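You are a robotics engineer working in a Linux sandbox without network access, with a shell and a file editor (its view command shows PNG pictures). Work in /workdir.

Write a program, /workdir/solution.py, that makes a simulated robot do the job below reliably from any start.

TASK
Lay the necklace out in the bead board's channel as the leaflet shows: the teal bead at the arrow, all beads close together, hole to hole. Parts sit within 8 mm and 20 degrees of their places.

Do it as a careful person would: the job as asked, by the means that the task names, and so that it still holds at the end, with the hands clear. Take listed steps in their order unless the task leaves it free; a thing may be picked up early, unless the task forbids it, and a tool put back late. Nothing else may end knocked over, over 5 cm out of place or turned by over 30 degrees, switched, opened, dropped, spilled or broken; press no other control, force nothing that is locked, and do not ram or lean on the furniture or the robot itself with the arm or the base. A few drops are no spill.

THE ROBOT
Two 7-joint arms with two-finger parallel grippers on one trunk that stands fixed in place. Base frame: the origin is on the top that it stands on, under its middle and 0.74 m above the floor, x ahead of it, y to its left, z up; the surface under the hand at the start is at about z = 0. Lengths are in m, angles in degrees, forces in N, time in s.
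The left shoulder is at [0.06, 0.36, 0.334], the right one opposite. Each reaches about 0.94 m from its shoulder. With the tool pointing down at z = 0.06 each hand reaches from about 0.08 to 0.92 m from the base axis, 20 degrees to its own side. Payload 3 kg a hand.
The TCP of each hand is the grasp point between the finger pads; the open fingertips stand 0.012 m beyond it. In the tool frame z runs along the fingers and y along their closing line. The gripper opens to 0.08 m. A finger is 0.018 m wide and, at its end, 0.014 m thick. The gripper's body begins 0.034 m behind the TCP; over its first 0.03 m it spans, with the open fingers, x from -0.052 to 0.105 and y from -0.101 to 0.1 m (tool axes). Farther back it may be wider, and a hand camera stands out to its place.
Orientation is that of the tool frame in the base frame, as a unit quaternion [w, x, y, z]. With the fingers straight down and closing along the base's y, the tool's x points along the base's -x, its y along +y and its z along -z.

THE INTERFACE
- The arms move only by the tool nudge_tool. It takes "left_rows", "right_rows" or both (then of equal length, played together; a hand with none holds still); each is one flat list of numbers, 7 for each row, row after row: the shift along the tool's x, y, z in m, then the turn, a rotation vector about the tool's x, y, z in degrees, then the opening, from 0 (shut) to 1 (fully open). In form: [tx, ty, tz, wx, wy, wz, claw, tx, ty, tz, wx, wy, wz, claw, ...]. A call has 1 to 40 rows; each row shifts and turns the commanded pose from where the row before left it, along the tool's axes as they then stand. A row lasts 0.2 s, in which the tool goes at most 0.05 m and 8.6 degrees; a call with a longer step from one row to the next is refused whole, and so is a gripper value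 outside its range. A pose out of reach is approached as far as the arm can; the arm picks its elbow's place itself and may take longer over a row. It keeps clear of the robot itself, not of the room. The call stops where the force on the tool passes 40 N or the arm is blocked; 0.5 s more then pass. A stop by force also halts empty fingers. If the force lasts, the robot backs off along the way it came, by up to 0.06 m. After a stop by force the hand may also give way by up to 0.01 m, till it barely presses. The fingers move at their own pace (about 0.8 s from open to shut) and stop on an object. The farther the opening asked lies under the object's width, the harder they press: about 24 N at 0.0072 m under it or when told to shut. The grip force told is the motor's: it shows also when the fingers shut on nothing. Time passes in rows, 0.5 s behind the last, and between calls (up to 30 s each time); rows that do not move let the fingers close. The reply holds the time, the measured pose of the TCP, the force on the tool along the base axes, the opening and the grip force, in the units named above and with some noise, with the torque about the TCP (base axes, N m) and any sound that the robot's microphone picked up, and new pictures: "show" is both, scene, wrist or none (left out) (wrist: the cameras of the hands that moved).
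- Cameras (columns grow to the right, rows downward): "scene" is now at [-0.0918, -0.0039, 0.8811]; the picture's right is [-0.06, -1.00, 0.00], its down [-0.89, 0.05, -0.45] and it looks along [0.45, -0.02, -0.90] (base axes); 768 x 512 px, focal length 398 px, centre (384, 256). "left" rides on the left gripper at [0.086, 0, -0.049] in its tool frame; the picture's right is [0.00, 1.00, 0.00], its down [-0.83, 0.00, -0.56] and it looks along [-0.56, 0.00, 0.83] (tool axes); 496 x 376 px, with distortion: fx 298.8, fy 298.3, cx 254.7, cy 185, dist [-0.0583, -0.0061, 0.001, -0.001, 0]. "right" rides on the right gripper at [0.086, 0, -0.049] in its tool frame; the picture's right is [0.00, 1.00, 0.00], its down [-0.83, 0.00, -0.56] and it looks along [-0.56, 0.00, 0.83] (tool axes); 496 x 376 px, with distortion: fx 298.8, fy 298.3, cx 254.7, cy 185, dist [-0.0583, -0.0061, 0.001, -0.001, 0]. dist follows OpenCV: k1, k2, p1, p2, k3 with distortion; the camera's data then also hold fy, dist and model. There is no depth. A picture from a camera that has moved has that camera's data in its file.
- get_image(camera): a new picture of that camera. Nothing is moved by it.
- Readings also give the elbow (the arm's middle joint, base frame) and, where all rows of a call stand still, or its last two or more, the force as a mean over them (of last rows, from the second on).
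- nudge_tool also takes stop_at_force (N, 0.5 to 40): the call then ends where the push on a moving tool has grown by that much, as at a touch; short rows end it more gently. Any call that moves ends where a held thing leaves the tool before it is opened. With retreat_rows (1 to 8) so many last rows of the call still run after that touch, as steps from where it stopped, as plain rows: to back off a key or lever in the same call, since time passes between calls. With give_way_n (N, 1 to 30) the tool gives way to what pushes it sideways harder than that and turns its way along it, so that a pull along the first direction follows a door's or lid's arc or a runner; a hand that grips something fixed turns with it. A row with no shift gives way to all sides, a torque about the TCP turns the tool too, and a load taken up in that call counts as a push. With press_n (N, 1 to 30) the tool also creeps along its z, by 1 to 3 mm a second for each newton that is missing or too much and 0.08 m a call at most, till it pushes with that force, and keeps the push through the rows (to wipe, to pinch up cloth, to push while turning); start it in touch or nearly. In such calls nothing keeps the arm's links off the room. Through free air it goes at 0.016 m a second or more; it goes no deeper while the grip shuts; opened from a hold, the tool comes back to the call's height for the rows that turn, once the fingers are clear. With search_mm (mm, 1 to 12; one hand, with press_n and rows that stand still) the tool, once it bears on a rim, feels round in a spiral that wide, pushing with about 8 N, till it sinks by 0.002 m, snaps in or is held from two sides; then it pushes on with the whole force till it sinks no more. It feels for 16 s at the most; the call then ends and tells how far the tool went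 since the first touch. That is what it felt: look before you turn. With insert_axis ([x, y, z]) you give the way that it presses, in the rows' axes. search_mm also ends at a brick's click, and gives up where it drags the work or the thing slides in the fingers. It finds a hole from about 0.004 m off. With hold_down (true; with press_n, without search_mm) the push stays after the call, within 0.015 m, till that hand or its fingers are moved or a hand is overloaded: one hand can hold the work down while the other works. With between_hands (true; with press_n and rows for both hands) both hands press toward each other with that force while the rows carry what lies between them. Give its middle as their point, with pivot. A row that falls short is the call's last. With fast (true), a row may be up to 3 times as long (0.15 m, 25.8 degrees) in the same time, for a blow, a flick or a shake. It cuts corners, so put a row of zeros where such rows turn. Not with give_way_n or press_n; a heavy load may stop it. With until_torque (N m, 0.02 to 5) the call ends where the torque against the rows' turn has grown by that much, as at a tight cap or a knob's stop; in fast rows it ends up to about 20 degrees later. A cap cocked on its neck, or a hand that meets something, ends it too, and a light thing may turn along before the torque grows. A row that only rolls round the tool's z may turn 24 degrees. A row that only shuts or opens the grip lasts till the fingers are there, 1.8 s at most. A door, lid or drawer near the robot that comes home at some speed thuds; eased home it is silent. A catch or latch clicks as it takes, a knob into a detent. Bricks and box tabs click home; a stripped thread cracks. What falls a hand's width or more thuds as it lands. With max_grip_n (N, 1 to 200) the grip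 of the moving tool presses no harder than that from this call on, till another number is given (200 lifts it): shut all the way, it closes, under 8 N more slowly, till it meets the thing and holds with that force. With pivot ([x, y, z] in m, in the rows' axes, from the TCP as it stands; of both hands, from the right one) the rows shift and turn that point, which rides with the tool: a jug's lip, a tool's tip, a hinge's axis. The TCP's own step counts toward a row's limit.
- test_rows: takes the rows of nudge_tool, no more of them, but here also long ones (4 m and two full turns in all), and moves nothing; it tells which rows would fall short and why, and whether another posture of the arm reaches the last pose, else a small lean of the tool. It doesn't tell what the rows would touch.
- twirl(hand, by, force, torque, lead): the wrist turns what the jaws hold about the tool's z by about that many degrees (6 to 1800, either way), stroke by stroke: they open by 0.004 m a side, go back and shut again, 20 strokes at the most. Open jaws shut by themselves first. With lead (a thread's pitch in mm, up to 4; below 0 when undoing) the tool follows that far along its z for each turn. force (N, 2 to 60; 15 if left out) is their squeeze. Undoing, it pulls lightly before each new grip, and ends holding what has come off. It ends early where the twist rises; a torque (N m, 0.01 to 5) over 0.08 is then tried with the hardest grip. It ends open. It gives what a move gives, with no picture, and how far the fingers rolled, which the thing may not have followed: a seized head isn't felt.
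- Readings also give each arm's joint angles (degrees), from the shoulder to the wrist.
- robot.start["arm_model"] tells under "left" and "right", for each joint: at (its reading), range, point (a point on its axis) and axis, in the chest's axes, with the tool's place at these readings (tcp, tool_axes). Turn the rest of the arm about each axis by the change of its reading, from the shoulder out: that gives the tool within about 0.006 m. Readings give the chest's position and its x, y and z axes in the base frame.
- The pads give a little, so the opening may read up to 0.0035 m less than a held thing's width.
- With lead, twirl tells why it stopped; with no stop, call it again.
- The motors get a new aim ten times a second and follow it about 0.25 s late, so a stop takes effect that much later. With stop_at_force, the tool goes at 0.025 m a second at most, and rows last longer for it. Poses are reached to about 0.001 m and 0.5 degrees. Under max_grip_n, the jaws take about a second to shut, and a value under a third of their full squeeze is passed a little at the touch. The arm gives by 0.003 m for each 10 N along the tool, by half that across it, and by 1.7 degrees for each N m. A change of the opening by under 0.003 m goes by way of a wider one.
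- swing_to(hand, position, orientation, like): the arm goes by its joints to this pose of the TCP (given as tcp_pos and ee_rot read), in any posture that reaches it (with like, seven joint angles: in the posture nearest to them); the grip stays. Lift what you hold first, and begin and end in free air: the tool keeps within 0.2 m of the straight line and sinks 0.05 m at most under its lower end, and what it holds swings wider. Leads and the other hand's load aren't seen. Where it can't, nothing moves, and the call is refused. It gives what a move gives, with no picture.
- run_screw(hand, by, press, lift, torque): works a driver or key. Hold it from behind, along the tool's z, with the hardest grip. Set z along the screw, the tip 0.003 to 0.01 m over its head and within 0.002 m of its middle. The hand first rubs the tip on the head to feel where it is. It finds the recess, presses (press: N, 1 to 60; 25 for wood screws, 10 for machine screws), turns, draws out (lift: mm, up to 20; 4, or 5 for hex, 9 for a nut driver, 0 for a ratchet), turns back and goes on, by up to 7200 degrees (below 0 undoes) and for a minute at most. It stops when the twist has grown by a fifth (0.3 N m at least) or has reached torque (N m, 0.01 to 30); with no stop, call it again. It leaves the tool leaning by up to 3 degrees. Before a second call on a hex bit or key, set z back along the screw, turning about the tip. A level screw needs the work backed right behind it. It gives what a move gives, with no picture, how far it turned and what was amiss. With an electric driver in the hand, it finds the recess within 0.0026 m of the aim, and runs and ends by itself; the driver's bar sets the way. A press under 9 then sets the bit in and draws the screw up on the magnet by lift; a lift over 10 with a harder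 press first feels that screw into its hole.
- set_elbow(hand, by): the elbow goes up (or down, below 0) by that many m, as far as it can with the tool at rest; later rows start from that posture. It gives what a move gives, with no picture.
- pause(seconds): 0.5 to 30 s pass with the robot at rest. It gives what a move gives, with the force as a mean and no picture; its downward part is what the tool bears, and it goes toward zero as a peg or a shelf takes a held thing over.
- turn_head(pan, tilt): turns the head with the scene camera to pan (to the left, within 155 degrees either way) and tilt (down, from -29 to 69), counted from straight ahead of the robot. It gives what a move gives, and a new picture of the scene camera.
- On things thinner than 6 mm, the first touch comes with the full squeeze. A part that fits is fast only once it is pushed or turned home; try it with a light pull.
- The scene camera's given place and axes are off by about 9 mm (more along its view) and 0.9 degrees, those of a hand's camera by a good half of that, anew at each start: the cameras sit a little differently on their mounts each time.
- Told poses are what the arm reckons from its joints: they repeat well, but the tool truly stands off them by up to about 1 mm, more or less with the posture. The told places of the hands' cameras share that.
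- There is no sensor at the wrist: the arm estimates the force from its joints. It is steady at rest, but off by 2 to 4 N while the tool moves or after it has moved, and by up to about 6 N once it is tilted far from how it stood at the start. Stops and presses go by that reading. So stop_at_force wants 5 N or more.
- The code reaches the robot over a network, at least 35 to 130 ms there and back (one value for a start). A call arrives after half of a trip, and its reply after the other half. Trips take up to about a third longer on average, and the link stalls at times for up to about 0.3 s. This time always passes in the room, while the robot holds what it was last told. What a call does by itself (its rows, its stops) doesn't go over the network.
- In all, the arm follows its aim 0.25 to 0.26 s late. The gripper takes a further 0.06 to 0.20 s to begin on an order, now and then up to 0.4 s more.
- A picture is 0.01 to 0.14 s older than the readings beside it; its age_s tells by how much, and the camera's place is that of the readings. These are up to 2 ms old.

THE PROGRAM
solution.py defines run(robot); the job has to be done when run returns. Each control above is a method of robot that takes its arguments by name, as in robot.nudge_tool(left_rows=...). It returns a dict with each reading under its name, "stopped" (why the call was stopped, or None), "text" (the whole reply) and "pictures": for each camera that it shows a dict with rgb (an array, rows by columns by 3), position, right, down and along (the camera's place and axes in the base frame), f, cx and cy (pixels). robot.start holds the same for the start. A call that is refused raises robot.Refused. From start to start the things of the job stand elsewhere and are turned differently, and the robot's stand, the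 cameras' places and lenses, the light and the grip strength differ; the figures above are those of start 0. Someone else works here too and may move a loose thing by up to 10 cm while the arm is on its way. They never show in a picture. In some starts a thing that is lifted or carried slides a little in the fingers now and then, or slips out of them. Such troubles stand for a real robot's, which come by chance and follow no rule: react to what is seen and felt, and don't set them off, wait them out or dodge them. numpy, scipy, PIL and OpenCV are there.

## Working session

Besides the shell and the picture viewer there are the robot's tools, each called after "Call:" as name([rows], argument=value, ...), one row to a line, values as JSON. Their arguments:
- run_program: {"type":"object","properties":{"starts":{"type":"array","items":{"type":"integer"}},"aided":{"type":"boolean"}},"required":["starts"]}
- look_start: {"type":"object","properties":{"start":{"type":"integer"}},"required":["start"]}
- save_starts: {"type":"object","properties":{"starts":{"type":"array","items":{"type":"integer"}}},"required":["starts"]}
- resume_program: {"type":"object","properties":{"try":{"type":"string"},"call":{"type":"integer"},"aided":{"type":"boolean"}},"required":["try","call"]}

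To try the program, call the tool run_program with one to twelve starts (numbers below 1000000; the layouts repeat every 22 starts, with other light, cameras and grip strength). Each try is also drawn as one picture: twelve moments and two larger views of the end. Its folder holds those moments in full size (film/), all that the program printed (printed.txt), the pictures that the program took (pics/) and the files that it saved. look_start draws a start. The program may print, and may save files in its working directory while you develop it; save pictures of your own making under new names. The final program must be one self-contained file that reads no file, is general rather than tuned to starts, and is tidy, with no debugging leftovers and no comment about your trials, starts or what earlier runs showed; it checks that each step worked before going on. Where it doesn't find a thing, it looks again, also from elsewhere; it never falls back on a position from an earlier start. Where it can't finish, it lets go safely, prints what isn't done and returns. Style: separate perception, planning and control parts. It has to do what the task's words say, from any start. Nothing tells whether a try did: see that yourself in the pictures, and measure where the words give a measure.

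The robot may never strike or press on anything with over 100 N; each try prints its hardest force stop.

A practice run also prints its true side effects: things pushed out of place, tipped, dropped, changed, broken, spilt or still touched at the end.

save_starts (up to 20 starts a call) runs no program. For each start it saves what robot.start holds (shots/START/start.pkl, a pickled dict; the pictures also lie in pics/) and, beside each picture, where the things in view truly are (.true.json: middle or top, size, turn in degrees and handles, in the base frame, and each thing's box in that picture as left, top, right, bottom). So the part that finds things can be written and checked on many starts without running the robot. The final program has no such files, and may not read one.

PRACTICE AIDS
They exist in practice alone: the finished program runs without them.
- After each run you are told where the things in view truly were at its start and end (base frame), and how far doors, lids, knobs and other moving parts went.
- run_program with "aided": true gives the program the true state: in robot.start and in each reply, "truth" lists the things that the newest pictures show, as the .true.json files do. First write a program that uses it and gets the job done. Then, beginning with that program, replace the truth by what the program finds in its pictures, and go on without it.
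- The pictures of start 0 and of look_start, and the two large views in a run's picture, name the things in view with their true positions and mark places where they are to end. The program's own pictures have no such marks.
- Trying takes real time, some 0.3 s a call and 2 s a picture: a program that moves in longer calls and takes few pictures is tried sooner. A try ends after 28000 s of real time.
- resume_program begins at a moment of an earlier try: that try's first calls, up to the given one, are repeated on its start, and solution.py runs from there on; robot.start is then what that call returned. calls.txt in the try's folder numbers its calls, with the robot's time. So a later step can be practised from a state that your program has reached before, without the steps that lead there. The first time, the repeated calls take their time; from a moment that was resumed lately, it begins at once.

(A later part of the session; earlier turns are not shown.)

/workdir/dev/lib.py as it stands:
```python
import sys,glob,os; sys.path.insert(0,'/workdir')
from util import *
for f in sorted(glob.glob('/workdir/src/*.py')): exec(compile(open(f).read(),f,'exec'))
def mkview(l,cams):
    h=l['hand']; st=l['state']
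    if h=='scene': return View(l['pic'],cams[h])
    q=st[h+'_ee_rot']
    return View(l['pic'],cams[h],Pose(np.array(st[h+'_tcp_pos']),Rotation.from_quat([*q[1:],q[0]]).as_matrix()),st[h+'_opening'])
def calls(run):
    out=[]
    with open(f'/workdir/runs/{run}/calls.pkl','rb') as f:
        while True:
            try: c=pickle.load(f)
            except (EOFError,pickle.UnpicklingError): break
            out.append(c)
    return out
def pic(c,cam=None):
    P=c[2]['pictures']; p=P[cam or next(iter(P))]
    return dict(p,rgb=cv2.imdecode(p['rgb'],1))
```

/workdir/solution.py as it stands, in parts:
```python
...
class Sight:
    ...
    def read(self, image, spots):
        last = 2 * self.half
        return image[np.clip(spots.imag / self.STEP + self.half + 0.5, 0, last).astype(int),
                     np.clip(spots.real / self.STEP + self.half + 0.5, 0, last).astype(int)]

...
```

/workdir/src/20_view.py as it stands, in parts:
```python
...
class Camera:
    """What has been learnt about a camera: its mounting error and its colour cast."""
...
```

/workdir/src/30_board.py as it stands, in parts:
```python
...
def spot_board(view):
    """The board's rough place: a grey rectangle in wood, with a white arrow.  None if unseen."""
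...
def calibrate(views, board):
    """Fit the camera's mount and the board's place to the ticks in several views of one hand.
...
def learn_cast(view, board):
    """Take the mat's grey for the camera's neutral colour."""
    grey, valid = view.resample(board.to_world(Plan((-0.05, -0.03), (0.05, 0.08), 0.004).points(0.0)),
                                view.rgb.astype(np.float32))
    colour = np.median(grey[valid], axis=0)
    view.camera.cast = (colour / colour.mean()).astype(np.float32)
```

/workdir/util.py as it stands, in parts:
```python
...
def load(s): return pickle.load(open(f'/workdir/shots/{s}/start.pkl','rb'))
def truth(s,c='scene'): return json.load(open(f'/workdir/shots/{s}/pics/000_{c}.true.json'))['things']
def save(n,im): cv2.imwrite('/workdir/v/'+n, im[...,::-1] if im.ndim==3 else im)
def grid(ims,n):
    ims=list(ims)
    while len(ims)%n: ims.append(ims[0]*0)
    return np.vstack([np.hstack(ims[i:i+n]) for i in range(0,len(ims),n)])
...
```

```bash
cd /workdir; cat dev/e_slots.py dev/e_fit.py dev/e_furn.py dev/prep.py; ls v | tail -30; cat shots/0/pics/000_scene.true.json | head -c 2500
```

```text
from lib import *
import time
for s in range(22):
    d=load(s); v=View(d['pictures']['scene'],Camera()); b=spot_board(v); learn_cast(v,b); f=spot_leaflet([v],b)
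    t=[x for x in truth(s) if x['name']=='bead board'][0]
    board=Frame(np.array([*t['centre'][:2],0.02]),t['yaw']); f.origin=f.origin+board.origin-b.origin
    bench=Bench(board,f); out=[]; t0=time.time()
    for slot in SLOTS:
        k=slot.kind; spots,c=stopovers(bench,None,slot); bead=Bead(k,spots[c.argmin()]+UP*k.radius,level(0.))
        best=min([x for side in SIDES for x in islice(direct_moves(bench,side,bead,slot),1)],key=lambda x:x[0],default=None)
        out.append('XXX' if best is None else '%.1f'%best[0]+('' if abs(best[1].release.R[2,0])<.01 else '(%d)'%np.degrees(np.arcsin(best[1].release.R[2,0]))))
        bench.beads.append(Bead(k,slot.centre(board),slot.outward(board),slot))
    print(s,t['centre'][:2],t['yaw'],f.origin[:2].round(2),' '.join(out),round(time.time()-t0,1))
from prep import *
import time
KD={k.name:k for k in KINDS}
def kind_of(t): return [k for k in KINDS if k.name in t['name']][0]
def cases():
    C=[]
    for s in (2,5,13,14):
        L,cams,B=prep(f'/workdir/runs/007_start{s}/log.pkl'); G={}
        for l in L[:-1]:
            if l['tag'][0]=='close':
                t=l['tag'][1]; v=mkview(l,cams)
                if v.sees(np.array(t['centre']),30) and np.linalg.norm(v.place-t['centre'])<0.16: G.setdefault((t['name'],tuple(t['centre'])),(t,[]))[1].append(v)
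        C+=[(s,t,V) for t,V in G.values()]
    return C
def draw(view,kind,fit,size=0.02):
    S=Sight(view,fit.centre,size); im=S.rgb.clip(0,255).astype(np.uint8).copy()
    im=np.uint8(255*(im/255.)**0.7)
    points,edges,holes=bead_shapes(kind,round(max(S.distance,.06)/.02)*.02)
    f=-fit.axis@S.ray; a=int(round(np.degrees(np.arccos(abs(f))))); tw=np.exp(1j*np.angle(fit.axis@S.basis*np.sign(f)))
    for z,e in zip(np.r_[points[a][:72],holes[a][0]]*tw,np.r_[edges[a][:72],1]):
        if abs(e)>1e-3: im[int(z.imag/S.STEP+S.half+.5),int(z.real/S.STEP+S.half+.5)]=(0,255,255) if kind.name!='teal' else (255,0,0)
    return im
if __name__=='__main__':
    C=cases(); rng=np.random.default_rng(0); ims=[]
    for s,t,V in C:
        k=kind_of(t); t0=time.time(); f=fit_bead(V,k,np.array(t['centre'])+rng.normal(size=3)*[.002,.002,.002*(len(V)>1)],0.008)
        dy=(heading(f.axis)-t['yaw']+90)%180-90
        print(s,k.name,len(V),np.round((f.centre-t['centre'])*1000,1),'dyaw',round(dy),'el',round(np.degrees(np.arcsin(abs(f.axis[2])))),t['tilt'],'sc %.2f %.2f'%(f.score,f.margin),round(time.time()-t0,2))
        ims+=[draw(v,k,f) for v in V]
    save('a.png',grid(ims,11))
from prep import *
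import time
ims=[]
for s in range(40):
    d=load(s); v=View(d['pictures']['scene'],Camera()); b=spot_board(v); learn_cast(v,b); f=spot_leaflet(v,b)
    t=[x for x in truth(s) if x['name']=='bead board'][0]
    print(s,None if f is None else (f.origin[:2].round(3).tolist(),f.yaw),end='; ')
    if s<24:
        im=v.rgb.copy()
        if f: cv2.polylines(im,[np.int32(v.project(f.to_world([[0,-.21,0],[0,.21,0],[.0965,.21,.265],[.0965,-.21,.265]])))],True,(255,0,0),1)
        c=np.int32(v.project(np.array([.5,0,.05]))); ims.append(np.pad(im,((200,200),(200,200),(0,0)))[c[1]+80:c[1]+280,c[0]+40:c[0]+360])
save('a.png',grid(ims,6))
for s in (2,5,13,14):
    L,cams,B=prep(f'/workdir/runs/007_start{s}/log.pkl'); t0=time.time()
    print(s,[(t.origin[:2].round(3).tolist(),t.yaw) for t in spot_trays([mkview(l,cams) for l in L[:-1] if l['tag']=='survey'])],time.time()-t0)
from lib import *
def prep(f):
    L=pickle.load(open(f,'rb')); cams={k:Camera() for k in('scene','left','right')}; B={}
    for h in('left','right'):
        V=[mkview(l,cams) for l in L[:-1] if l['hand']==h and l['tag']=='calib']
        b=calibrate(V,spot_board(V[0])); learn_cast(V[0],b); B[h]=b
    return L,cams,B
a.png
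b.png
m0.png
m1.png
m2.png
m3.png
out.txt
{"time_s": 0.0, "things": [{"name": "bead board", "centre": [0.238, -0.074, 0.01], "size": [0.244, 0.215, 0.021], "yaw": -98.0, "tilt": 0, "foot_top_z": [0.0, 0.021], "box": [350, 240, 461, 336]}, {"name": "large teal barrel bead", "centre": [0.109, 0.111, 0.014], "size": [0.032, 0.028, 0.028], "yaw": -147.0, "tilt": 0, "foot_top_z": [0.0, 0.028], "box": [321, 337, 336, 354]}, {"name": "gold melon bead", "centre": [0.272, 0.167, 0.019], "size": [0.017, 0.02, 0.02], "yaw": -89.0, "tilt": 0, "foot_top_z": [0.009, 0.029], "box": [300, 272, 308, 281]}, {"name": "gold melon bead", "centre": [0.273, 0.111, 0.019], "size": [0.017, 0.02, 0.02], "yaw": -89.0, "tilt": 0, "foot_top_z": [0.009, 0.029], "box": [324, 271, 332, 279]}, {"name": "red barrel bead", "centre": [0.21, 0.215, 0.025], "size": [0.024, 0.024, 0.024], "yaw": -63.0, "tilt": 0, "foot_top_z": [0.013, 0.037], "box": [275, 297, 288, 308]}, {"name": "red barrel bead", "centre": [0.207, -0.356, 0.025], "size": [0.024, 0.024, 0.024], "yaw": -70.0, "tilt": 0, "foot_top_z": [0.013, 0.037], "box": [526, 283, 539, 295]}, {"name": "white melon bead", "centre": [0.401, -0.255, 0.011], "size": [0.019, 0.021, 0.021], "yaw": -130.0, "tilt": 0, "foot_top_z": [0.0, 0.021], "box": [469, 217, 479, 226]}, {"name": "white melon bead", "centre": [0.27, -0.307, 0.02], "size": [0.019, 0.021, 0.021], "yaw": -90.0, "tilt": 0, "foot_top_z": [0.01, 0.031], "box": [501, 261, 510, 270]}, {"name": "blue barrel bead", "centre": [0.383, -0.469, 0.011], "size": [0.023, 0.022, 0.022], "yaw": -50.0, "tilt": 0, "foot_top_z": [0.0, 0.022], "box": [555, 218, 565, 228]}, {"name": "blue barrel bead", "centre": [0.271, 0.223, 0.021], "size": [0.023, 0.022, 0.022], "yaw": -89.0, "tilt": 0, "foot_top_z": [0.01, 0.032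], "box": [274, 274, 286, 283]}, {"name": "orange faceted bead", "centre": [0.323, 0.127, 0.019], "size": [0.019, 0.02, 0.02], "yaw": -89.0, "tilt": 0, "foot_top_z": [0.009, 0.029], "box": [317, 252, 326, 260]}, {"name": "orange faceted bead", "centre": [0.261, 0.318, 0.01], "size": [0.019, 0.02, 0.02], "yaw": -122.0, "tilt": 0, "foot_top_z": [0.0, 0.02], "box": [235, 282, 245, 291]}, {"name": "green barrel bead", "centre": [0.411, 0.287, 0.01], "size": [0.021, 0.019, 0.019], "yaw": 173.0, "tilt": 0, "foot_top_z": [0.0, 0.019], "box": [255, 225, 263, 235]}, {"name": "green barrel bead", "centre": [0.22, -0.307, 0.02], "size": [0.021, 0.019, 0.019], "yaw": 56.0, "tilt": 4, "foot_top_z": [0.01, 0.03], "box": [504, 281, 515, 290]}, {"
```

View /workdir/start0/pics/000_scene.png

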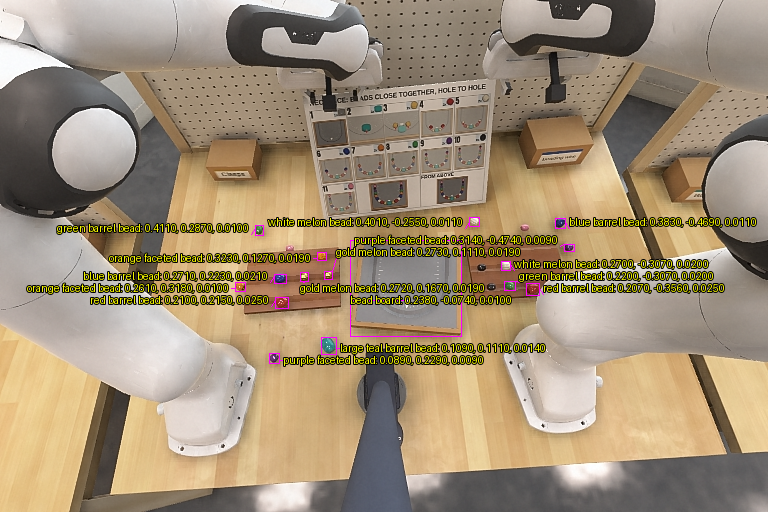

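```bash
cd /workdir/dev; cat > prep9.py <<'EOF'
from lib import *
def prep9(run):
    C=calls(run); cams={k:Camera() for k in('scene','left','right')}; V={'left':[],'right':[],'scene':[]}
    for c in C:
        if c[0]=='get_image':
            h=c[1]['camera']; r=c[2]
            V[h].append(mkview(dict(hand=h,state=r,pic=pic(c,h)),cams))
    B={}
    for h in ('left','right'):
        B[h]=calibrate(V[h][:4],spot_board(V[h][0])); learn_cast(V[h][0],B[h])
    T=pickle.load(open(f'/workdir/runs/{run}/truth.pkl','rb'))
    return V,B,T
if __name__=='__main__':
    V,B,T=prep9('009_start14')
    save('a.png',grid([v.rgb for h in('left','right') for v in V[h][4:8]],4))
    print(B,len(T))
EOF
python prep9.py
```

```text
Traceback (most recent call last):
  File "/workdir/dev/prep9.py", line 14, in <module>
    V,B,T=prep9('009_start14')
          ~~~~~^^^^^^^^^^^^^^^
  File "/workdir/dev/prep9.py", line 7, in prep9
    V[h].append(mkview(dict(hand=h,state=r,pic=pic(c,h)),cams))
                ~~~~~~^^^^^^^^^^^^^^^^^^^^^^^^^^^^^^^^^^^^^^^^
  File "/workdir/dev/lib.py", line 7, in mkview
    q=st[h+'_ee_rot']
      ~~^^^^^^^^^^^^^
KeyError: 'left_ee_rot'
```

View /workdir/v/a.png

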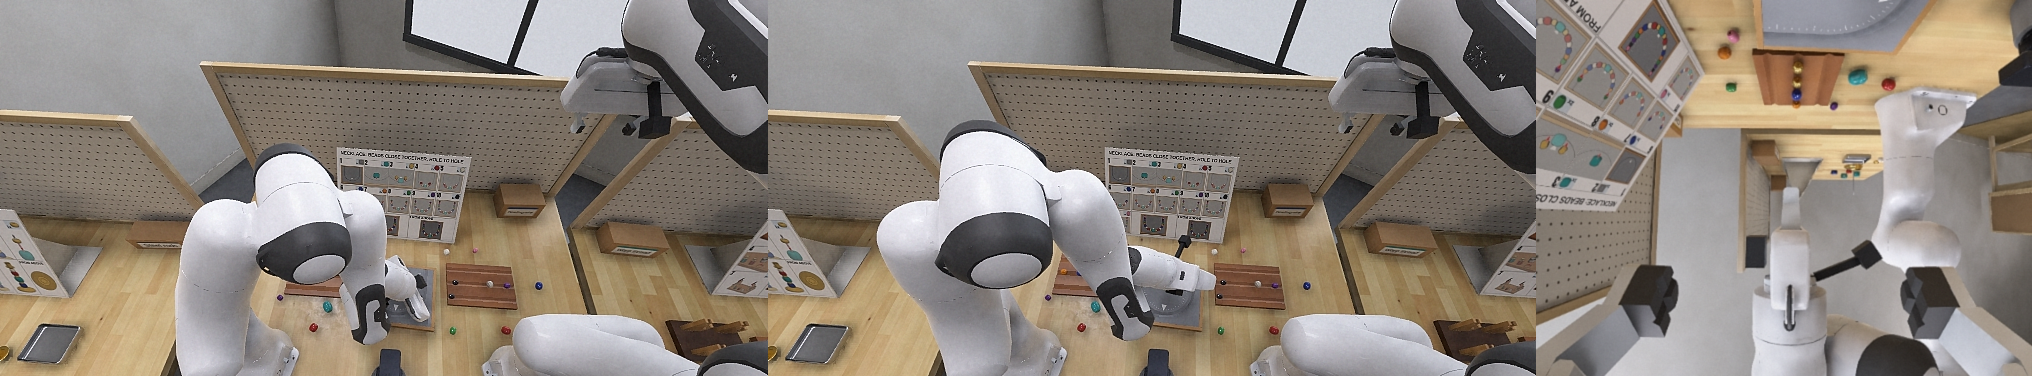

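```bash
cd /workdir/dev; cat > prep9.py <<'EOF'
from lib import *
def prep9(run):
    C=calls(run); cams={k:Camera() for k in('scene','left','right')}; V={'left':[],'right':[],'scene':[]}
    for c in C:
        if isinstance(c[2],dict) and 'left_ee_rot' in c[2]: st=c[2]
        if c[0]=='get_image':
            h=c[1]['camera']
            V[h].append(mkview(dict(hand=h,state=st,pic=pic(c,h)),cams))
    B={}
    for h in ('left','right'):
        B[h]=calibrate(V[h][:4],spot_board(V[h][0])); learn_cast(V[h][0],B[h])
    T=pickle.load(open(f'/workdir/runs/{run}/truth.pkl','rb'))
    return V,B,T
if __name__=='__main__':
    V,B,T=prep9('009_start14')
    save('a.png',grid([v.rgb for h in('left','right') for v in V[h][4:8]],4))
    print(B,len(T))
EOF
python prep9.py
```

```text
{'left': Frame(origin=array([ 0.26752959, -0.01040439,  0.01984841]), yaw=np.float64(-93.29062491285156)), 'right': Frame(origin=array([ 0.26802962, -0.01089074,  0.02027933]), yaw=np.float64(-93.39496801236875))} 19
```

View /workdir/v/a.png

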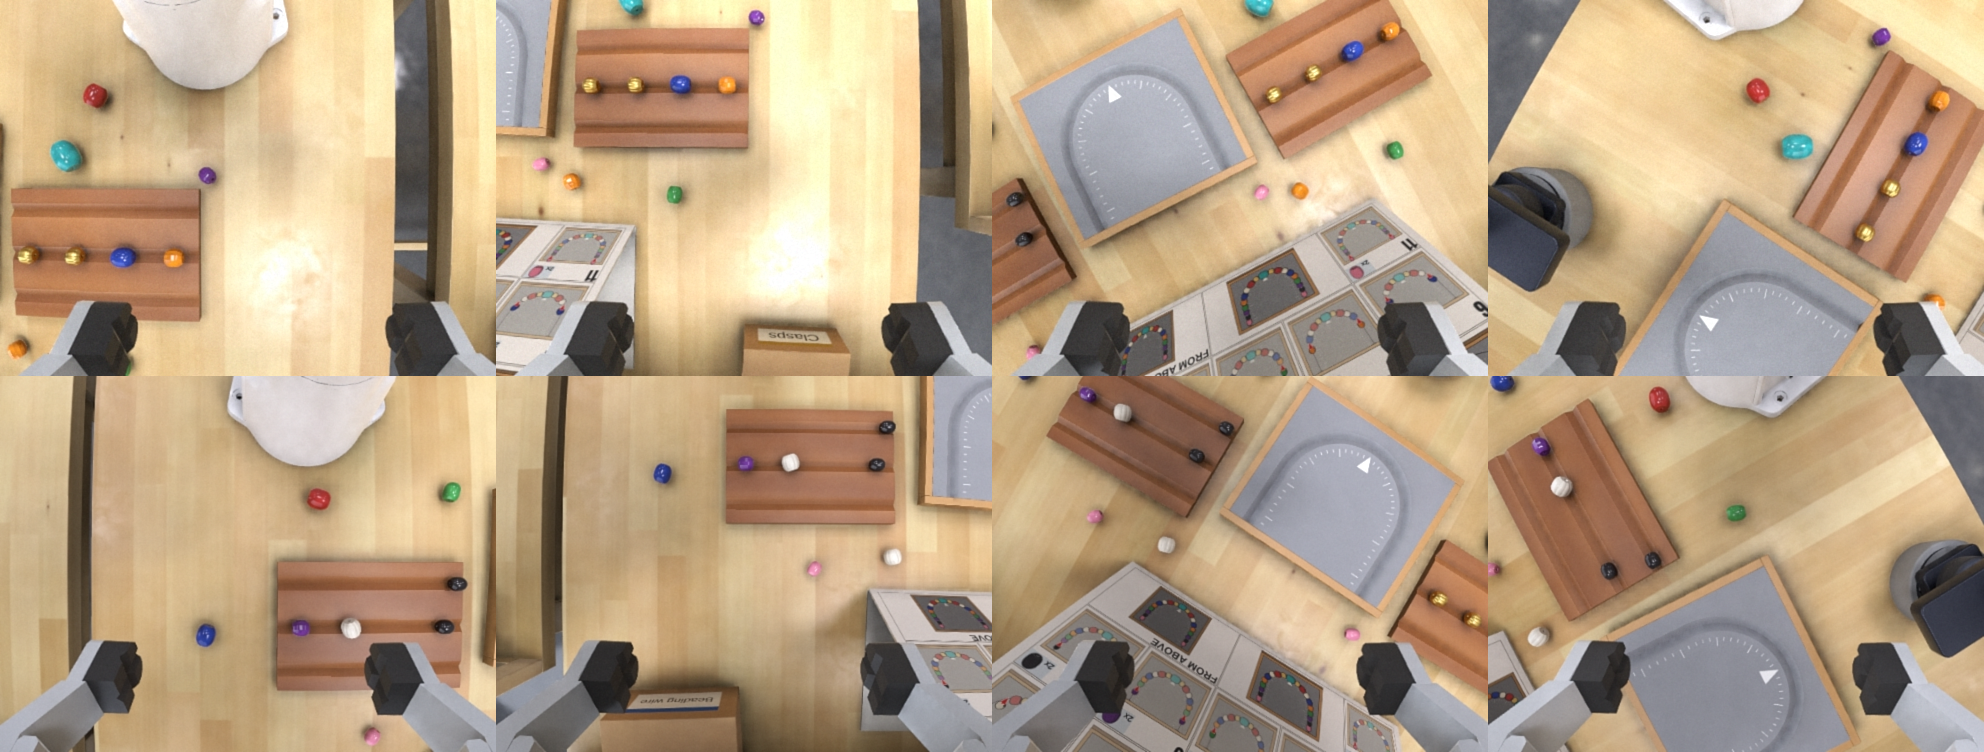

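```bash
cd /workdir; python - <<'EOF'
s=open('dev/t5.py').read()
s=s[:s.index("    res=[]")]
open('dev/t7.py','w').write(s)
EOF
cat src/*.py dev/t7.py dev/shim.py > solution.py; tail -50 solution.py | head -20
```

```text
    scene=View(robot.start['pictures']['scene'],Camera()); board=spot_board(scene); learn_cast(scene,board)
    bench=Bench(board,spot_leaflet([scene],board))
    for a in arms.values(): a.rest(bench)
    robot.get_image(camera='scene'); note()
    views=[]
    for side,a in arms.items():
        V=[]
        for k,p in enumerate(calibration_poses(side,board)+survey_poses(side)):
            try: a.travel(bench,p); V.append(a.look()); note(); say(side,k,strain(side,p),a.readings[side+'_joint angles'],(a.pose.p-p.p)*1000)
            except Blocked as e: say('BLOCKED',side,k,e,strain(side,p),robot.reply['text'][-300:])
            if k==3:
                b=calibrate(V,spot_board(V[0])); learn_cast(V[0],b); say(b,a.camera); V=[]
        views+=V
        a.rest(bench)
    say('trays',spot_trays(views),'leaflet',bench.leaflet,spot_leaflet(views,b))
    say('n',len(T))
    _pickle.dump(list(T.values()),open('truth.pkl','wb'))


# ---- development shim: logs every call
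```

Call:
run_program(starts=[22,23,24,25,26,27,28,29,30,31,32], aided=true)

```text
start 22: the program ran to its end; ended at 81 s after 69 calls; force stops 0; side effects: none; picture: runs/013_start22/film.png
truly, at the start (base frame, m): bead board middle [0.238, -0.074, 0.01], turned -98.0 degrees; large teal barrel bead middle [0.109, 0.111, 0.014], turned -147.0 degrees; gold melon bead middle [0.272, 0.167, 0.019], turned -89.0 degrees; gold melon bead middle [0.273, 0.111, 0.019], turned -89.0 degrees; red barrel bead middle [0.21, 0.215, 0.025], turned -63.0 degrees; red barrel bead middle [0.207, -0.356, 0.025], turned -70.0 degrees; white melon bead middle [0.401, -0.255, 0.011], turned -130.0 degrees; white melon bead middle [0.27, -0.307, 0.02], turned -90.0 degrees; blue barrel bead middle [0.383, -0.469, 0.011], turned -50.0 degrees; blue barrel bead middle [0.271, 0.223, 0.021], turned -89.0 degrees; orange faceted bead middle [0.323, 0.127, 0.019], turned -89.0 degrees; orange faceted bead middle [0.261, 0.318, 0.01], turned -122.0 degrees; green barrel bead middle [0.411, 0.287, 0.01], turned 173.0 degrees; green barrel bead middle [0.22, -0.307, 0.02], turned 56.0 degrees; purple faceted bead middle [0.314, -0.474, 0.009], turned 93.0 degrees; purple faceted bead middle [0.089, 0.229, 0.009], turned -42.0 degrees
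truly, at the end (base frame, m): bead board middle [0.238, -0.074, 0.01], turned -98.0 degrees; large teal barrel bead middle [0.109, 0.111, 0.014], turned -147.0 degrees; gold melon bead middle [0.272, 0.167, 0.019], turned -89.0 degrees; gold melon bead middle [0.273, 0.111, 0.019], turned -89.0 degrees; red barrel bead middle [0.21, 0.215, 0.025], turned -63.0 degrees; red barrel bead middle [0.207, -0.356, 0.025], turned -70.0 degrees; white melon bead middle [0.401, -0.255, 0.011], turned -130.0 degrees; white melon bead middle [0.27, -0.307, 0.02], turned -90.0 degrees; blue barrel bead middle [0.383, -0.469, 0.011], turned -50.0 degrees; blue barrel bead middle [0.271, 0.223, 0.021], turned -89.0 degrees; orange faceted bead middle [0.323, 0.127, 0.019], turned -89.0 degrees; orange faceted bead middle [0.261, 0.318, 0.01], turned -122.0 degrees; green barrel bead middle [0.411, 0.287, 0.01], turned 173.0 degrees; green barrel bead middle [0.22, -0.307, 0.02], turned 56.0 degrees; purple faceted bead middle [0.314, -0.474, 0.009], turned 93.0 degrees; purple faceted bead middle [0.089, 0.229, 0.009], turned -42.0 degrees

start 23: the program ran to its end; ended at 84 s after 70 calls; force stops 0; side effects: none; picture: runs/013_start23/film.png
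truly, at the start (base frame, m): bead board middle [0.278, 0.079, 0.01], turned -86.0 degrees; large teal barrel bead middle [0.257, 0.289, 0.027], turned -106.0 degrees; gold melon bead middle [0.32, 0.317, 0.019], turned -90.0 degrees; gold melon bead middle [0.32, 0.261, 0.019], turned -90.0 degrees; red barrel bead middle [0.27, 0.39, 0.023], turned -176.0 degrees; red barrel bead middle [0.173, -0.275, 0.022], turned 75.0 degrees; white melon bead middle [0.437, -0.023, 0.011], turned 6.0 degrees; white melon bead middle [0.238, -0.213, 0.02], turned 90.0 degrees; blue barrel bead middle [0.433, -0.278, 0.011], turned 152.0 degrees; blue barrel bead middle [0.32, 0.373, 0.021], turned -90.0 degrees; orange faceted bead middle [0.37, 0.275, 0.019], turned -90.0 degrees; orange faceted bead middle [0.354, 0.481, 0.01], turned -179.0 degrees; green barrel bead middle [0.422, 0.438, 0.009], turned -89.0 degrees; green barrel bead middle [0.19, -0.207, 0.02], turned 46.0 degrees; purple faceted bead middle [0.217, -0.31, 0.018], turned -103.0 degrees; purple faceted bead middle [0.209, 0.373, 0.009], turned -6.0 degrees
truly, at the end (base frame, m): bead board middle [0.278, 0.079, 0.01], turned -86.0 degrees; large teal barrel bead middle [0.257, 0.289, 0.027], turned -106.0 degrees; gold melon bead middle [0.32, 0.317, 0.019], turned -90.0 degrees; gold melon bead middle [0.32, 0.261, 0.019], turned -90.0 degrees; red barrel bead middle [0.27, 0.39, 0.023], turned -176.0 degrees; red barrel bead middle [0.173, -0.275, 0.022], turned 75.0 degrees; white melon bead middle [0.437, -0.023, 0.011], turned 6.0 degrees; white melon bead middle [0.238, -0.213, 0.02], turned 90.0 degrees; blue barrel bead middle [0.433, -0.278, 0.011], turned 152.0 degrees; blue barrel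 bead middle [0.32, 0.373, 0.021], turned -90.0 degrees; orange faceted bead middle [0.37, 0.275, 0.019], turned -90.0 degrees; orange faceted bead middle [0.354, 0.481, 0.01], turned -179.0 degrees; green barrel bead middle [0.422, 0.438, 0.009], turned -89.0 degrees; green barrel bead middle [0.19, -0.207, 0.02], turned 46.0 degrees; purple faceted bead middle [0.217, -0.31, 0.018], turned -103.0 degrees; purple faceted bead middle [0.209, 0.373, 0.009], turned -6.0 degrees

start 24: the program ran to its end; ended at 81 s after 66 calls; force stops 0; side effects: none; picture: runs/013_start24/film.png
truly, at the start (base frame, m): bead board middle [0.307, -0.021, 0.01], turned -90.0 degrees; large teal barrel bead middle [0.064, 0.155, 0.014], turned -101.0 degrees; gold melon bead middle [0.32, 0.217, 0.019], turned -90.0 degrees; gold melon bead middle [0.318, 0.122, 0.01], turned -170.0 degrees; red barrel bead middle [0.143, 0.235, 0.012], turned -77.0 degrees; red barrel bead middle [0.243, -0.409, 0.012], turned 107.0 degrees; white melon bead middle [0.416, -0.175, 0.011], turned -81.0 degrees; white melon bead middle [0.319, -0.285, 0.021], turned -167.0 degrees; blue barrel bead middle [0.438, -0.372, 0.011], turned 79.0 degrees; blue barrel bead middle [0.32, 0.273, 0.021], turned -90.0 degrees; orange faceted bead middle [0.37, 0.144, 0.02], turned 160.0 degrees; orange faceted bead middle [0.316, 0.374, 0.01], turned -1.0 degrees; green barrel bead middle [0.45, 0.295, 0.01], turned -78.0 degrees; green barrel bead middle [0.087, -0.211, 0.01], turned -32.0 degrees; purple faceted bead middle [0.289, -0.425, 0.009], turned -131.0 degrees; purple faceted bead middle [0.211, 0.284, 0.009], turned 132.0 degrees
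truly, at the end (base frame, m): bead board middle [0.307, -0.021, 0.01], turned -90.0 degrees; large teal barrel bead middle [0.064, 0.155, 0.014], turned -101.0 degrees; gold melon bead middle [0.32, 0.217, 0.019], turned -90.0 degrees; gold melon bead middle [0.318, 0.122, 0.01], turned -170.0 degrees; red barrel bead middle [0.143, 0.235, 0.012], turned -77.0 degrees; red barrel bead middle [0.243, -0.409, 0.012], turned 107.0 degrees; white melon bead middle [0.416, -0.175, 0.011], turned -81.0 degrees; white melon bead middle [0.319, -0.285, 0.021], turned -167.0 degrees; blue barrel bead middle [0.438, -0.372, 0.011], turned 79.0 degrees; blue barrel bead middle [0.32, 0.273, 0.021], turned -90.0 degrees; orange faceted bead middle [0.37, 0.144, 0.02], turned 160.0 degrees; orange faceted bead middle [0.316, 0.374, 0.01], turned -1.0 degrees; green barrel bead middle [0.45, 0.295, 0.01], turned -78.0 degrees; green barrel bead middle [0.087, -0.211, 0.01], turned -32.0 degrees; purple faceted bead middle [0.289, -0.425, 0.009], turned -131.0 degrees; purple faceted bead middle [0.211, 0.284, 0.009], turned 132.0 degrees

start 25: the program ran to its end; ended at 80 s after 68 calls; force stops 0; side effects: none; picture: runs/013_start25/film.png
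truly, at the start (base frame, m): bead board middle [0.25, -0.019, 0.01], turned -168.0 degrees; large teal barrel bead middle [0.192, 0.192, 0.014], turned 147.0 degrees; gold melon bead middle [0.32, 0.217, 0.019], turned -90.0 degrees; gold melon bead middle [0.32, 0.161, 0.019], turned -90.0 degrees; red barrel bead middle [0.271, 0.195, 0.022], turned -105.0 degrees; red barrel bead middle [0.147, -0.218, 0.012], turned 71.0 degrees; white melon bead middle [0.444, -0.159, 0.011], turned -49.0 degrees; white melon bead middle [0.32, -0.257, 0.02], turned -90.0 degrees; blue barrel bead middle [0.421, -0.306, 0.012], turned 40.0 degrees; blue barrel bead middle [0.32, 0.273, 0.021], turned -90.0 degrees; orange faceted bead middle [0.37, 0.175, 0.019], turned -90.0 degrees; orange faceted bead middle [0.326, 0.378, 0.011], turned -167.0 degrees; green barrel bead middle [0.278, 0.382, 0.01], turned -149.0 degrees; green barrel bead middle [0.204, -0.216, 0.01], turned -20.0 degrees; purple faceted bead middle [0.32, -0.369, 0.018], turned -90.0 degrees; purple faceted bead middle [0.27, 0.315, 0.018], turned -90.0 degrees
truly, at the end (base frame, m): bead board middle [0.25, -0.019, 0.01], turned -168.0 degrees; large teal barrel bead middle [0.192, 0.192, 0.014], turned 147.0 degrees; gold melon bead middle [0.32, 0.217, 0.019], turned -90.0 degrees; gold melon bead middle [0.32, 0.161, 0.019], turned -90.0 degrees; red barrel bead middle [0.271, 0.195, 0.022], turned -105.0 degrees; red barrel bead middle [0.147, -0.218, 0.012], turned 71.0 degrees; white melon bead middle [0.444, -0.159, 0.011], turned -49.0 degrees; white melon bead middle [0.32, -0.257, 0.02], turned -90.0 degrees; blue barrel bead middle [0.421, -0.306, 0.012], turned 40.0 degrees; blue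 barrel bead middle [0.32, 0.273, 0.021], turned -90.0 degrees; orange faceted bead middle [0.37, 0.175, 0.019], turned -90.0 degrees; orange faceted bead middle [0.326, 0.378, 0.011], turned -167.0 degrees; green barrel bead middle [0.278, 0.382, 0.01], turned -149.0 degrees; green barrel bead middle [0.204, -0.216, 0.01], turned -20.0 degrees; purple faceted bead middle [0.32, -0.369, 0.018], turned -90.0 degrees; purple faceted bead middle [0.27, 0.315, 0.018], turned -90.0 degrees

start 26: the program ran to its end; ended at 82 s after 68 calls; force stops 0; side effects: none; picture: runs/013_start26/film.png
truly, at the start (base frame, m): bead board middle [0.248, -0.02, 0.01], turned -90.0 degrees; large teal barrel bead middle [0.204, 0.143, 0.027], turned 78.0 degrees; gold melon bead middle [0.27, 0.217, 0.019], turned -90.0 degrees; gold melon bead middle [0.27, 0.161, 0.019], turned -90.0 degrees; red barrel bead middle [0.123, 0.164, 0.012], turned 86.0 degrees; red barrel bead middle [0.231, -0.39, 0.024], turned -141.0 degrees; white melon bead middle [0.413, -0.197, 0.011], turned -38.0 degrees; white melon bead middle [0.27, -0.257, 0.02], turned -90.0 degrees; blue barrel bead middle [0.357, -0.387, 0.011], turned -90.0 degrees; blue barrel bead middle [0.27, 0.273, 0.021], turned -90.0 degrees; orange faceted bead middle [0.384, 0.19, 0.01], turned -43.0 degrees; orange faceted bead middle [0.273, 0.408, 0.01], turned -88.0 degrees; green barrel bead middle [0.41, 0.248, 0.01], turned 86.0 degrees; green barrel bead middle [0.089, -0.228, 0.01], turned -134.0 degrees; purple faceted bead middle [0.415, -0.43, 0.009], turned 126.0 degrees; purple faceted bead middle [0.094, 0.224, 0.009], turned 160.0 degrees
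truly, at the end (base frame, m): bead board middle [0.248, -0.02, 0.01], turned -90.0 degrees; large teal barrel bead middle [0.204, 0.143, 0.027], turned 78.0 degrees; gold melon bead middle [0.27, 0.217, 0.019], turned -90.0 degrees; gold melon bead middle [0.27, 0.161, 0.019], turned -90.0 degrees; red barrel bead middle [0.123, 0.164, 0.012], turned 86.0 degrees; red barrel bead middle [0.231, -0.39, 0.024], turned -141.0 degrees; white melon bead middle [0.413, -0.197, 0.011], turned -38.0 degrees; white melon bead middle [0.27, -0.257, 0.02], turned -90.0 degrees; blue barrel bead middle [0.357, -0.387, 0.011], turned -90.0 degrees; blue barrel bead middle [0.27, 0.273, 0.021], turned -90.0 degrees; orange faceted bead middle [0.384, 0.19, 0.01], turned -43.0 degrees; orange faceted bead middle [0.273, 0.408, 0.01], turned -88.0 degrees; green barrel bead middle [0.41, 0.248, 0.01], turned 86.0 degrees; green barrel bead middle [0.089, -0.228, 0.01], turned -134.0 degrees; purple faceted bead middle [0.415, -0.43, 0.009], turned 126.0 degrees; purple faceted bead middle [0.094, 0.224, 0.009], turned 160.0 degrees

start 27: the program ran to its end; ended at 87 s after 69 calls; force stops 0; side effects: none; picture: runs/013_start27/film.png
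truly, at the start (base frame, m): bead board middle [0.294, 0.028, 0.01], turned -89.0 degrees; large teal barrel bead middle [0.217, 0.259, 0.024], turned -105.0 degrees; gold melon bead middle [0.276, 0.287, 0.019], turned -105.0 degrees; gold melon bead middle [0.251, 0.191, 0.009], turned -101.0 degrees; red barrel bead middle [0.235, 0.327, 0.022], turned -105.0 degrees; red barrel bead middle [0.335, -0.4, 0.012], turned -87.0 degrees; white melon bead middle [0.431, -0.136, 0.011], turned -65.0 degrees; white melon bead middle [0.32, -0.207, 0.02], turned -90.0 degrees; blue barrel bead middle [0.472, -0.226, 0.011], turned 123.0 degrees; blue barrel bead middle [0.29, 0.341, 0.021], turned -105.0 degrees; orange faceted bead middle [0.464, 0.159, 0.01], turned -73.0 degrees; orange faceted bead middle [0.301, 0.381, 0.02], turned 148.0 degrees; green barrel bead middle [0.484, 0.376, 0.01], turned -22.0 degrees; green barrel bead middle [0.232, -0.228, 0.009], turned -59.0 degrees; purple faceted bead middle [0.32, -0.319, 0.018], turned -90.0 degrees; purple faceted bead middle [0.253, 0.395, 0.018], turned -105.0 degrees
truly, at the end (base frame, m): bead board middle [0.294, 0.028, 0.01], turned -89.0 degrees; large teal barrel bead middle [0.217, 0.259, 0.024], turned -105.0 degrees; gold melon bead middle [0.276, 0.287, 0.019], turned -105.0 degrees; gold melon bead middle [0.251, 0.191, 0.009], turned -101.0 degrees; red barrel bead middle [0.235, 0.327, 0.022], turned -105.0 degrees; red barrel bead middle [0.335, -0.4, 0.012], turned -87.0 degrees; white melon bead middle [0.431, -0.136, 0.011], turned -65.0 degrees; white melon bead middle [0.32, -0.207, 0.02], turned -90.0 degrees; blue barrel bead middle [0.472, -0.226, 0.011], turned 123.0 degrees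; blue barrel bead middle [0.29, 0.341, 0.021], turned -105.0 degrees; orange faceted bead middle [0.464, 0.159, 0.01], turned -73.0 degrees; orange faceted bead middle [0.301, 0.381, 0.02], turned 148.0 degrees; green barrel bead middle [0.484, 0.376, 0.01], turned -22.0 degrees; green barrel bead middle [0.232, -0.228, 0.009], turned -59.0 degrees; purple faceted bead middle [0.32, -0.319, 0.018], turned -90.0 degrees; purple faceted bead middle [0.253, 0.395, 0.018], turned -105.0 degrees

start 28: the program ran to its end; ended at 82 s after 69 calls; force stops 0; side effects: none; picture: runs/013_start28/film.png
truly, at the start (base frame, m): bead board middle [0.341, -0.035, 0.01], turned -173.0 degrees; large teal barrel bead middle [0.222, 0.181, 0.014], turned -36.0 degrees; gold melon bead middle [0.351, 0.211, 0.019], turned -88.0 degrees; gold melon bead middle [0.352, 0.155, 0.019], turned -88.0 degrees; red barrel bead middle [0.284, 0.255, 0.025], turned 90.0 degrees; red barrel bead middle [0.222, -0.264, 0.012], turned 82.0 degrees; white melon bead middle [0.425, -0.198, 0.01], turned 118.0 degrees; white melon bead middle [0.32, -0.316, 0.02], turned -93.0 degrees; blue barrel bead middle [0.415, -0.365, 0.011], turned 78.0 degrees; blue barrel bead middle [0.349, 0.267, 0.021], turned -88.0 degrees; orange faceted bead middle [0.402, 0.17, 0.019], turned -88.0 degrees; orange faceted bead middle [0.353, 0.384, 0.01], turned -137.0 degrees; green barrel bead middle [0.508, 0.286, 0.01], turned -170.0 degrees; green barrel bead middle [0.27, -0.285, 0.019], turned -90.0 degrees; purple faceted bead middle [0.345, -0.459, 0.009], turned 115.0 degrees; purple faceted bead middle [0.223, 0.323, 0.009], turned 115.0 degrees
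truly, at the end (base frame, m): bead board middle [0.341, -0.035, 0.01], turned -173.0 degrees; large teal barrel bead middle [0.222, 0.181, 0.014], turned -36.0 degrees; gold melon bead middle [0.351, 0.211, 0.019], turned -88.0 degrees; gold melon bead middle [0.352, 0.155, 0.019], turned -88.0 degrees; red barrel bead middle [0.284, 0.255, 0.025], turned 90.0 degrees; red barrel bead middle [0.222, -0.264, 0.012], turned 82.0 degrees; white melon bead middle [0.425, -0.198, 0.01], turned 118.0 degrees; white melon bead middle [0.32, -0.316, 0.02], turned -93.0 degrees; blue barrel bead middle [0.415, -0.365, 0.011], turned 78.0 degrees; blue barrel bead middle [0.349, 0.267, 0.021], turned -88.0 degrees; orange faceted bead middle [0.402, 0.17, 0.019], turned -88.0 degrees; orange faceted bead middle [0.353, 0.384, 0.01], turned -137.0 degrees; green barrel bead middle [0.508, 0.286, 0.01], turned -170.0 degrees; green barrel bead middle [0.27, -0.285, 0.019], turned -90.0 degrees; purple faceted bead middle [0.345, -0.459, 0.009], turned 115.0 degrees; purple faceted bead middle [0.223, 0.323, 0.009], turned 115.0 degrees

start 29: the program ran to its end; ended at 83 s after 69 calls; force stops 0; side effects: none; picture: runs/013_start29/film.png
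truly, at the start (base frame, m): bead board middle [0.272, 0.082, 0.01], turned -1.0 degrees; large teal barrel bead middle [0.229, 0.282, 0.016], turned -13.0 degrees; gold melon bead middle [0.32, 0.317, 0.019], turned -90.0 degrees; gold melon bead middle [0.32, 0.261, 0.019], turned -90.0 degrees; red barrel bead middle [0.27, 0.376, 0.023], turned -151.0 degrees; red barrel bead middle [0.166, -0.257, 0.012], turned 100.0 degrees; white melon bead middle [0.453, -0.141, 0.011], turned -91.0 degrees; white melon bead middle [0.32, -0.157, 0.02], turned -90.0 degrees; blue barrel bead middle [0.439, -0.288, 0.011], turned -85.0 degrees; blue barrel bead middle [0.32, 0.373, 0.021], turned -90.0 degrees; orange faceted bead middle [0.438, 0.312, 0.01], turned 130.0 degrees; orange faceted bead middle [0.369, 0.408, 0.02], turned 104.0 degrees; green barrel bead middle [0.494, 0.4, 0.01], turned 172.0 degrees; green barrel bead middle [0.215, -0.104, 0.01], turned -119.0 degrees; purple faceted bead middle [0.329, -0.354, 0.009], turned 15.0 degrees; black barrel bead middle [0.433, 0.041, 0.009], turned -173.0 degrees
truly, at the end (base frame, m): bead board middle [0.272, 0.082, 0.01], turned -1.0 degrees; large teal barrel bead middle [0.229, 0.282, 0.016], turned -13.0 degrees; gold melon bead middle [0.32, 0.317, 0.019], turned -90.0 degrees; gold melon bead middle [0.32, 0.261, 0.019], turned -90.0 degrees; red barrel bead middle [0.27, 0.376, 0.023], turned -151.0 degrees; red barrel bead middle [0.166, -0.257, 0.012], turned 100.0 degrees; white melon bead middle [0.453, -0.141, 0.011], turned -91.0 degrees; white melon bead middle [0.32, -0.157, 0.02], turned -90.0 degrees; blue barrel bead middle [0.439, -0.288, 0.011], turned -85.0 degrees; blue barrel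 bead middle [0.32, 0.373, 0.021], turned -90.0 degrees; orange faceted bead middle [0.438, 0.312, 0.01], turned 130.0 degrees; orange faceted bead middle [0.369, 0.408, 0.02], turned 104.0 degrees; green barrel bead middle [0.494, 0.4, 0.01], turned 172.0 degrees; green barrel bead middle [0.215, -0.104, 0.01], turned -119.0 degrees; purple faceted bead middle [0.329, -0.354, 0.009], turned 15.0 degrees; black barrel bead middle [0.433, 0.041, 0.009], turned -173.0 degrees

start 30: the program ran to its end; ended at 77 s after 66 calls; force stops 0; side effects: none; picture: runs/013_start30/film.png
truly, at the start (base frame, m): bead board middle [0.206, -0.015, 0.01], turned -12.0 degrees; large teal barrel bead middle [0.27, 0.175, 0.024], turned -90.0 degrees; gold melon bead middle [0.32, 0.217, 0.019], turned -90.0 degrees; red barrel bead middle [0.27, 0.264, 0.022], turned 86.0 degrees; red barrel bead middle [0.145, -0.197, 0.012], turned 109.0 degrees; white melon bead middle [0.386, -0.212, 0.02], turned -88.0 degrees; white melon bead middle [0.339, -0.294, 0.021], turned 136.0 degrees; blue barrel bead middle [0.391, -0.352, 0.021], turned -88.0 degrees; blue barrel bead middle [0.32, 0.273, 0.021], turned -90.0 degrees; orange faceted bead middle [0.437, 0.156, 0.01], turned 63.0 degrees; orange faceted bead middle [0.289, 0.375, 0.01], turned 147.0 degrees; green barrel bead middle [0.366, 0.441, 0.01], turned -119.0 degrees; green barrel bead middle [0.18, -0.313, 0.01], turned -90.0 degrees; purple faceted bead middle [0.227, -0.319, 0.009], turned -150.0 degrees; purple faceted bead middle [0.27, 0.315, 0.018], turned -90.0 degrees; black barrel bead middle [0.2, -0.217, 0.009], turned -134.0 degrees
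truly, at the end (base frame, m): bead board middle [0.206, -0.015, 0.01], turned -12.0 degrees; large teal barrel bead middle [0.27, 0.175, 0.024], turned -90.0 degrees; gold melon bead middle [0.32, 0.217, 0.019], turned -90.0 degrees; gold melon bead middle [0.32, 0.161, 0.019], turned -90.0 degrees; red barrel bead middle [0.27, 0.264, 0.022], turned 86.0 degrees; red barrel bead middle [0.145, -0.197, 0.012], turned 109.0 degrees; white melon bead middle [0.386, -0.212, 0.02], turned -88.0 degrees; white melon bead middle [0.339, -0.294, 0.021], turned 136.0 degrees; blue barrel bead middle [0.391, -0.352, 0.021], turned -88.0 degrees; blue barrel bead middle [0.32, 0.273, 0.021], turned -90.0 degrees; orange faceted bead middle [0.437, 0.156, 0.01], turned 63.0 degrees; orange faceted bead middle [0.289, 0.375, 0.01], turned 147.0 degrees; green barrel bead middle [0.366, 0.441, 0.01], turned -119.0 degrees; green barrel bead middle [0.18, -0.313, 0.01], turned -90.0 degrees; purple faceted bead middle [0.227, -0.319, 0.009], turned -150.0 degrees; purple faceted bead middle [0.27, 0.315, 0.018], turned -90.0 degrees

start 31: the program ran to its end; ended at 82 s after 68 calls; force stops 0; side effects: none; picture: runs/013_start31/film.png
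truly, at the start (base frame, m): bead board middle [0.259, -0.067, 0.01], turned -86.0 degrees; large teal barrel bead middle [0.317, 0.147, 0.026], turned 76.0 degrees; gold melon bead middle [0.378, 0.17, 0.019], turned -90.0 degrees; gold melon bead middle [0.378, 0.114, 0.019], turned -90.0 degrees; red barrel bead middle [0.315, 0.229, 0.024], turned -34.0 degrees; red barrel bead middle [0.13, -0.269, 0.012], turned -112.0 degrees; white melon bead middle [0.42, -0.213, 0.011], turned -146.0 degrees; white melon bead middle [0.364, -0.373, 0.021], turned -28.0 degrees; blue barrel bead middle [0.393, -0.455, 0.021], turned -105.0 degrees; blue barrel bead middle [0.378, 0.226, 0.021], turned -90.0 degrees; orange faceted bead middle [0.467, 0.154, 0.01], turned 104.0 degrees; orange faceted bead middle [0.404, 0.319, 0.01], turned -25.0 degrees; green barrel bead middle [0.427, 0.268, 0.019], turned -90.0 degrees; green barrel bead middle [0.11, -0.197, 0.01], turned 117.0 degrees; purple faceted bead middle [0.321, -0.51, 0.009], turned -46.0 degrees; purple faceted bead middle [0.207, 0.238, 0.009], turned -115.0 degrees
truly, at the end (base frame, m): bead board middle [0.259, -0.067, 0.01], turned -86.0 degrees; large teal barrel bead middle [0.317, 0.147, 0.026], turned 76.0 degrees; gold melon bead middle [0.378, 0.17, 0.019], turned -90.0 degrees; gold melon bead middle [0.378, 0.114, 0.019], turned -90.0 degrees; red barrel bead middle [0.315, 0.229, 0.024], turned -34.0 degrees; red barrel bead middle [0.13, -0.269, 0.012], turned -112.0 degrees; white melon bead middle [0.42, -0.213, 0.011], turned -146.0 degrees; white melon bead middle [0.364, -0.373, 0.021], turned -28.0 degrees; blue barrel bead middle [0.393, -0.455, 0.021], turned -105.0 degrees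; blue barrel bead middle [0.378, 0.226, 0.021], turned -90.0 degrees; orange faceted bead middle [0.467, 0.154, 0.01], turned 104.0 degrees; orange faceted bead middle [0.404, 0.319, 0.01], turned -25.0 degrees; green barrel bead middle [0.427, 0.268, 0.019], turned -90.0 degrees; green barrel bead middle [0.11, -0.197, 0.01], turned 117.0 degrees; purple faceted bead middle [0.321, -0.51, 0.009], turned -46.0 degrees; purple faceted bead middle [0.207, 0.238, 0.009], turned -115.0 degrees

start 32: the program ran to its end; ended at 88 s after 68 calls; force stops 0; side effects: none; picture: runs/013_start32/film.png
truly, at the start (base frame, m): bead board middle [0.31, -0.126, 0.01], turned -87.0 degrees; large teal barrel bead middle [0.181, 0.078, 0.014], turned -109.0 degrees; gold melon bead middle [0.32, 0.117, 0.019], turned -90.0 degrees; gold melon bead middle [0.32, 0.074, 0.02], turned 5.0 degrees; red barrel bead middle [0.143, 0.146, 0.012], turned -110.0 degrees; white melon bead middle [0.416, -0.3, 0.011], turned -30.0 degrees; white melon bead middle [0.32, -0.357, 0.02], turned -90.0 degrees; blue barrel bead middle [0.444, -0.514, 0.011], turned -38.0 degrees; blue barrel bead middle [0.32, 0.173, 0.021], turned -90.0 degrees; orange faceted bead middle [0.37, 0.075, 0.019], turned -90.0 degrees; orange faceted bead middle [0.32, 0.246, 0.02], turned -26.0 degrees; green barrel bead middle [0.506, 0.122, 0.01], turned 153.0 degrees; green barrel bead middle [0.27, -0.411, 0.02], turned -143.0 degrees; purple faceted bead middle [0.32, -0.469, 0.018], turned -90.0 degrees; purple faceted bead middle [0.172, 0.203, 0.009], turned -119.0 degrees; black barrel bead middle [0.32, -0.301, 0.018], turned -90.0 degrees
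truly, at the end (base frame, m): bead board middle [0.31, -0.126, 0.01], turned -87.0 degrees; large teal barrel bead middle [0.181, 0.078, 0.014], turned -109.0 degrees; gold melon bead middle [0.32, 0.117, 0.019], turned -90.0 degrees; gold melon bead middle [0.32, 0.074, 0.02], turned 5.0 degrees; red barrel bead middle [0.143, 0.146, 0.012], turned -110.0 degrees; white melon bead middle [0.416, -0.3, 0.011], turned -30.0 degrees; white melon bead middle [0.32, -0.357, 0.02], turned -90.0 degrees; blue barrel bead middle [0.444, -0.514, 0.011], turned -38.0 degrees; blue barrel bead middle [0.32, 0.173, 0.021], turned -90.0 degrees; orange faceted bead middle [0.37, 0.075, 0.019], turned -90.0 degrees; orange faceted bead middle [0.32, 0.246, 0.02], turned -26.0 degrees; green barrel bead middle [0.506, 0.122, 0.01], turned 153.0 degrees; green barrel bead middle [0.27, -0.411, 0.02], turned -143.0 degrees; purple faceted bead middle [0.32, -0.469, 0.018], turned -90.0 degrees; purple faceted bead middle [0.172, 0.203, 0.009], turned -119.0 degrees; black barrel bead middle [0.32, -0.301, 0.018], turned -90.0 degrees
```

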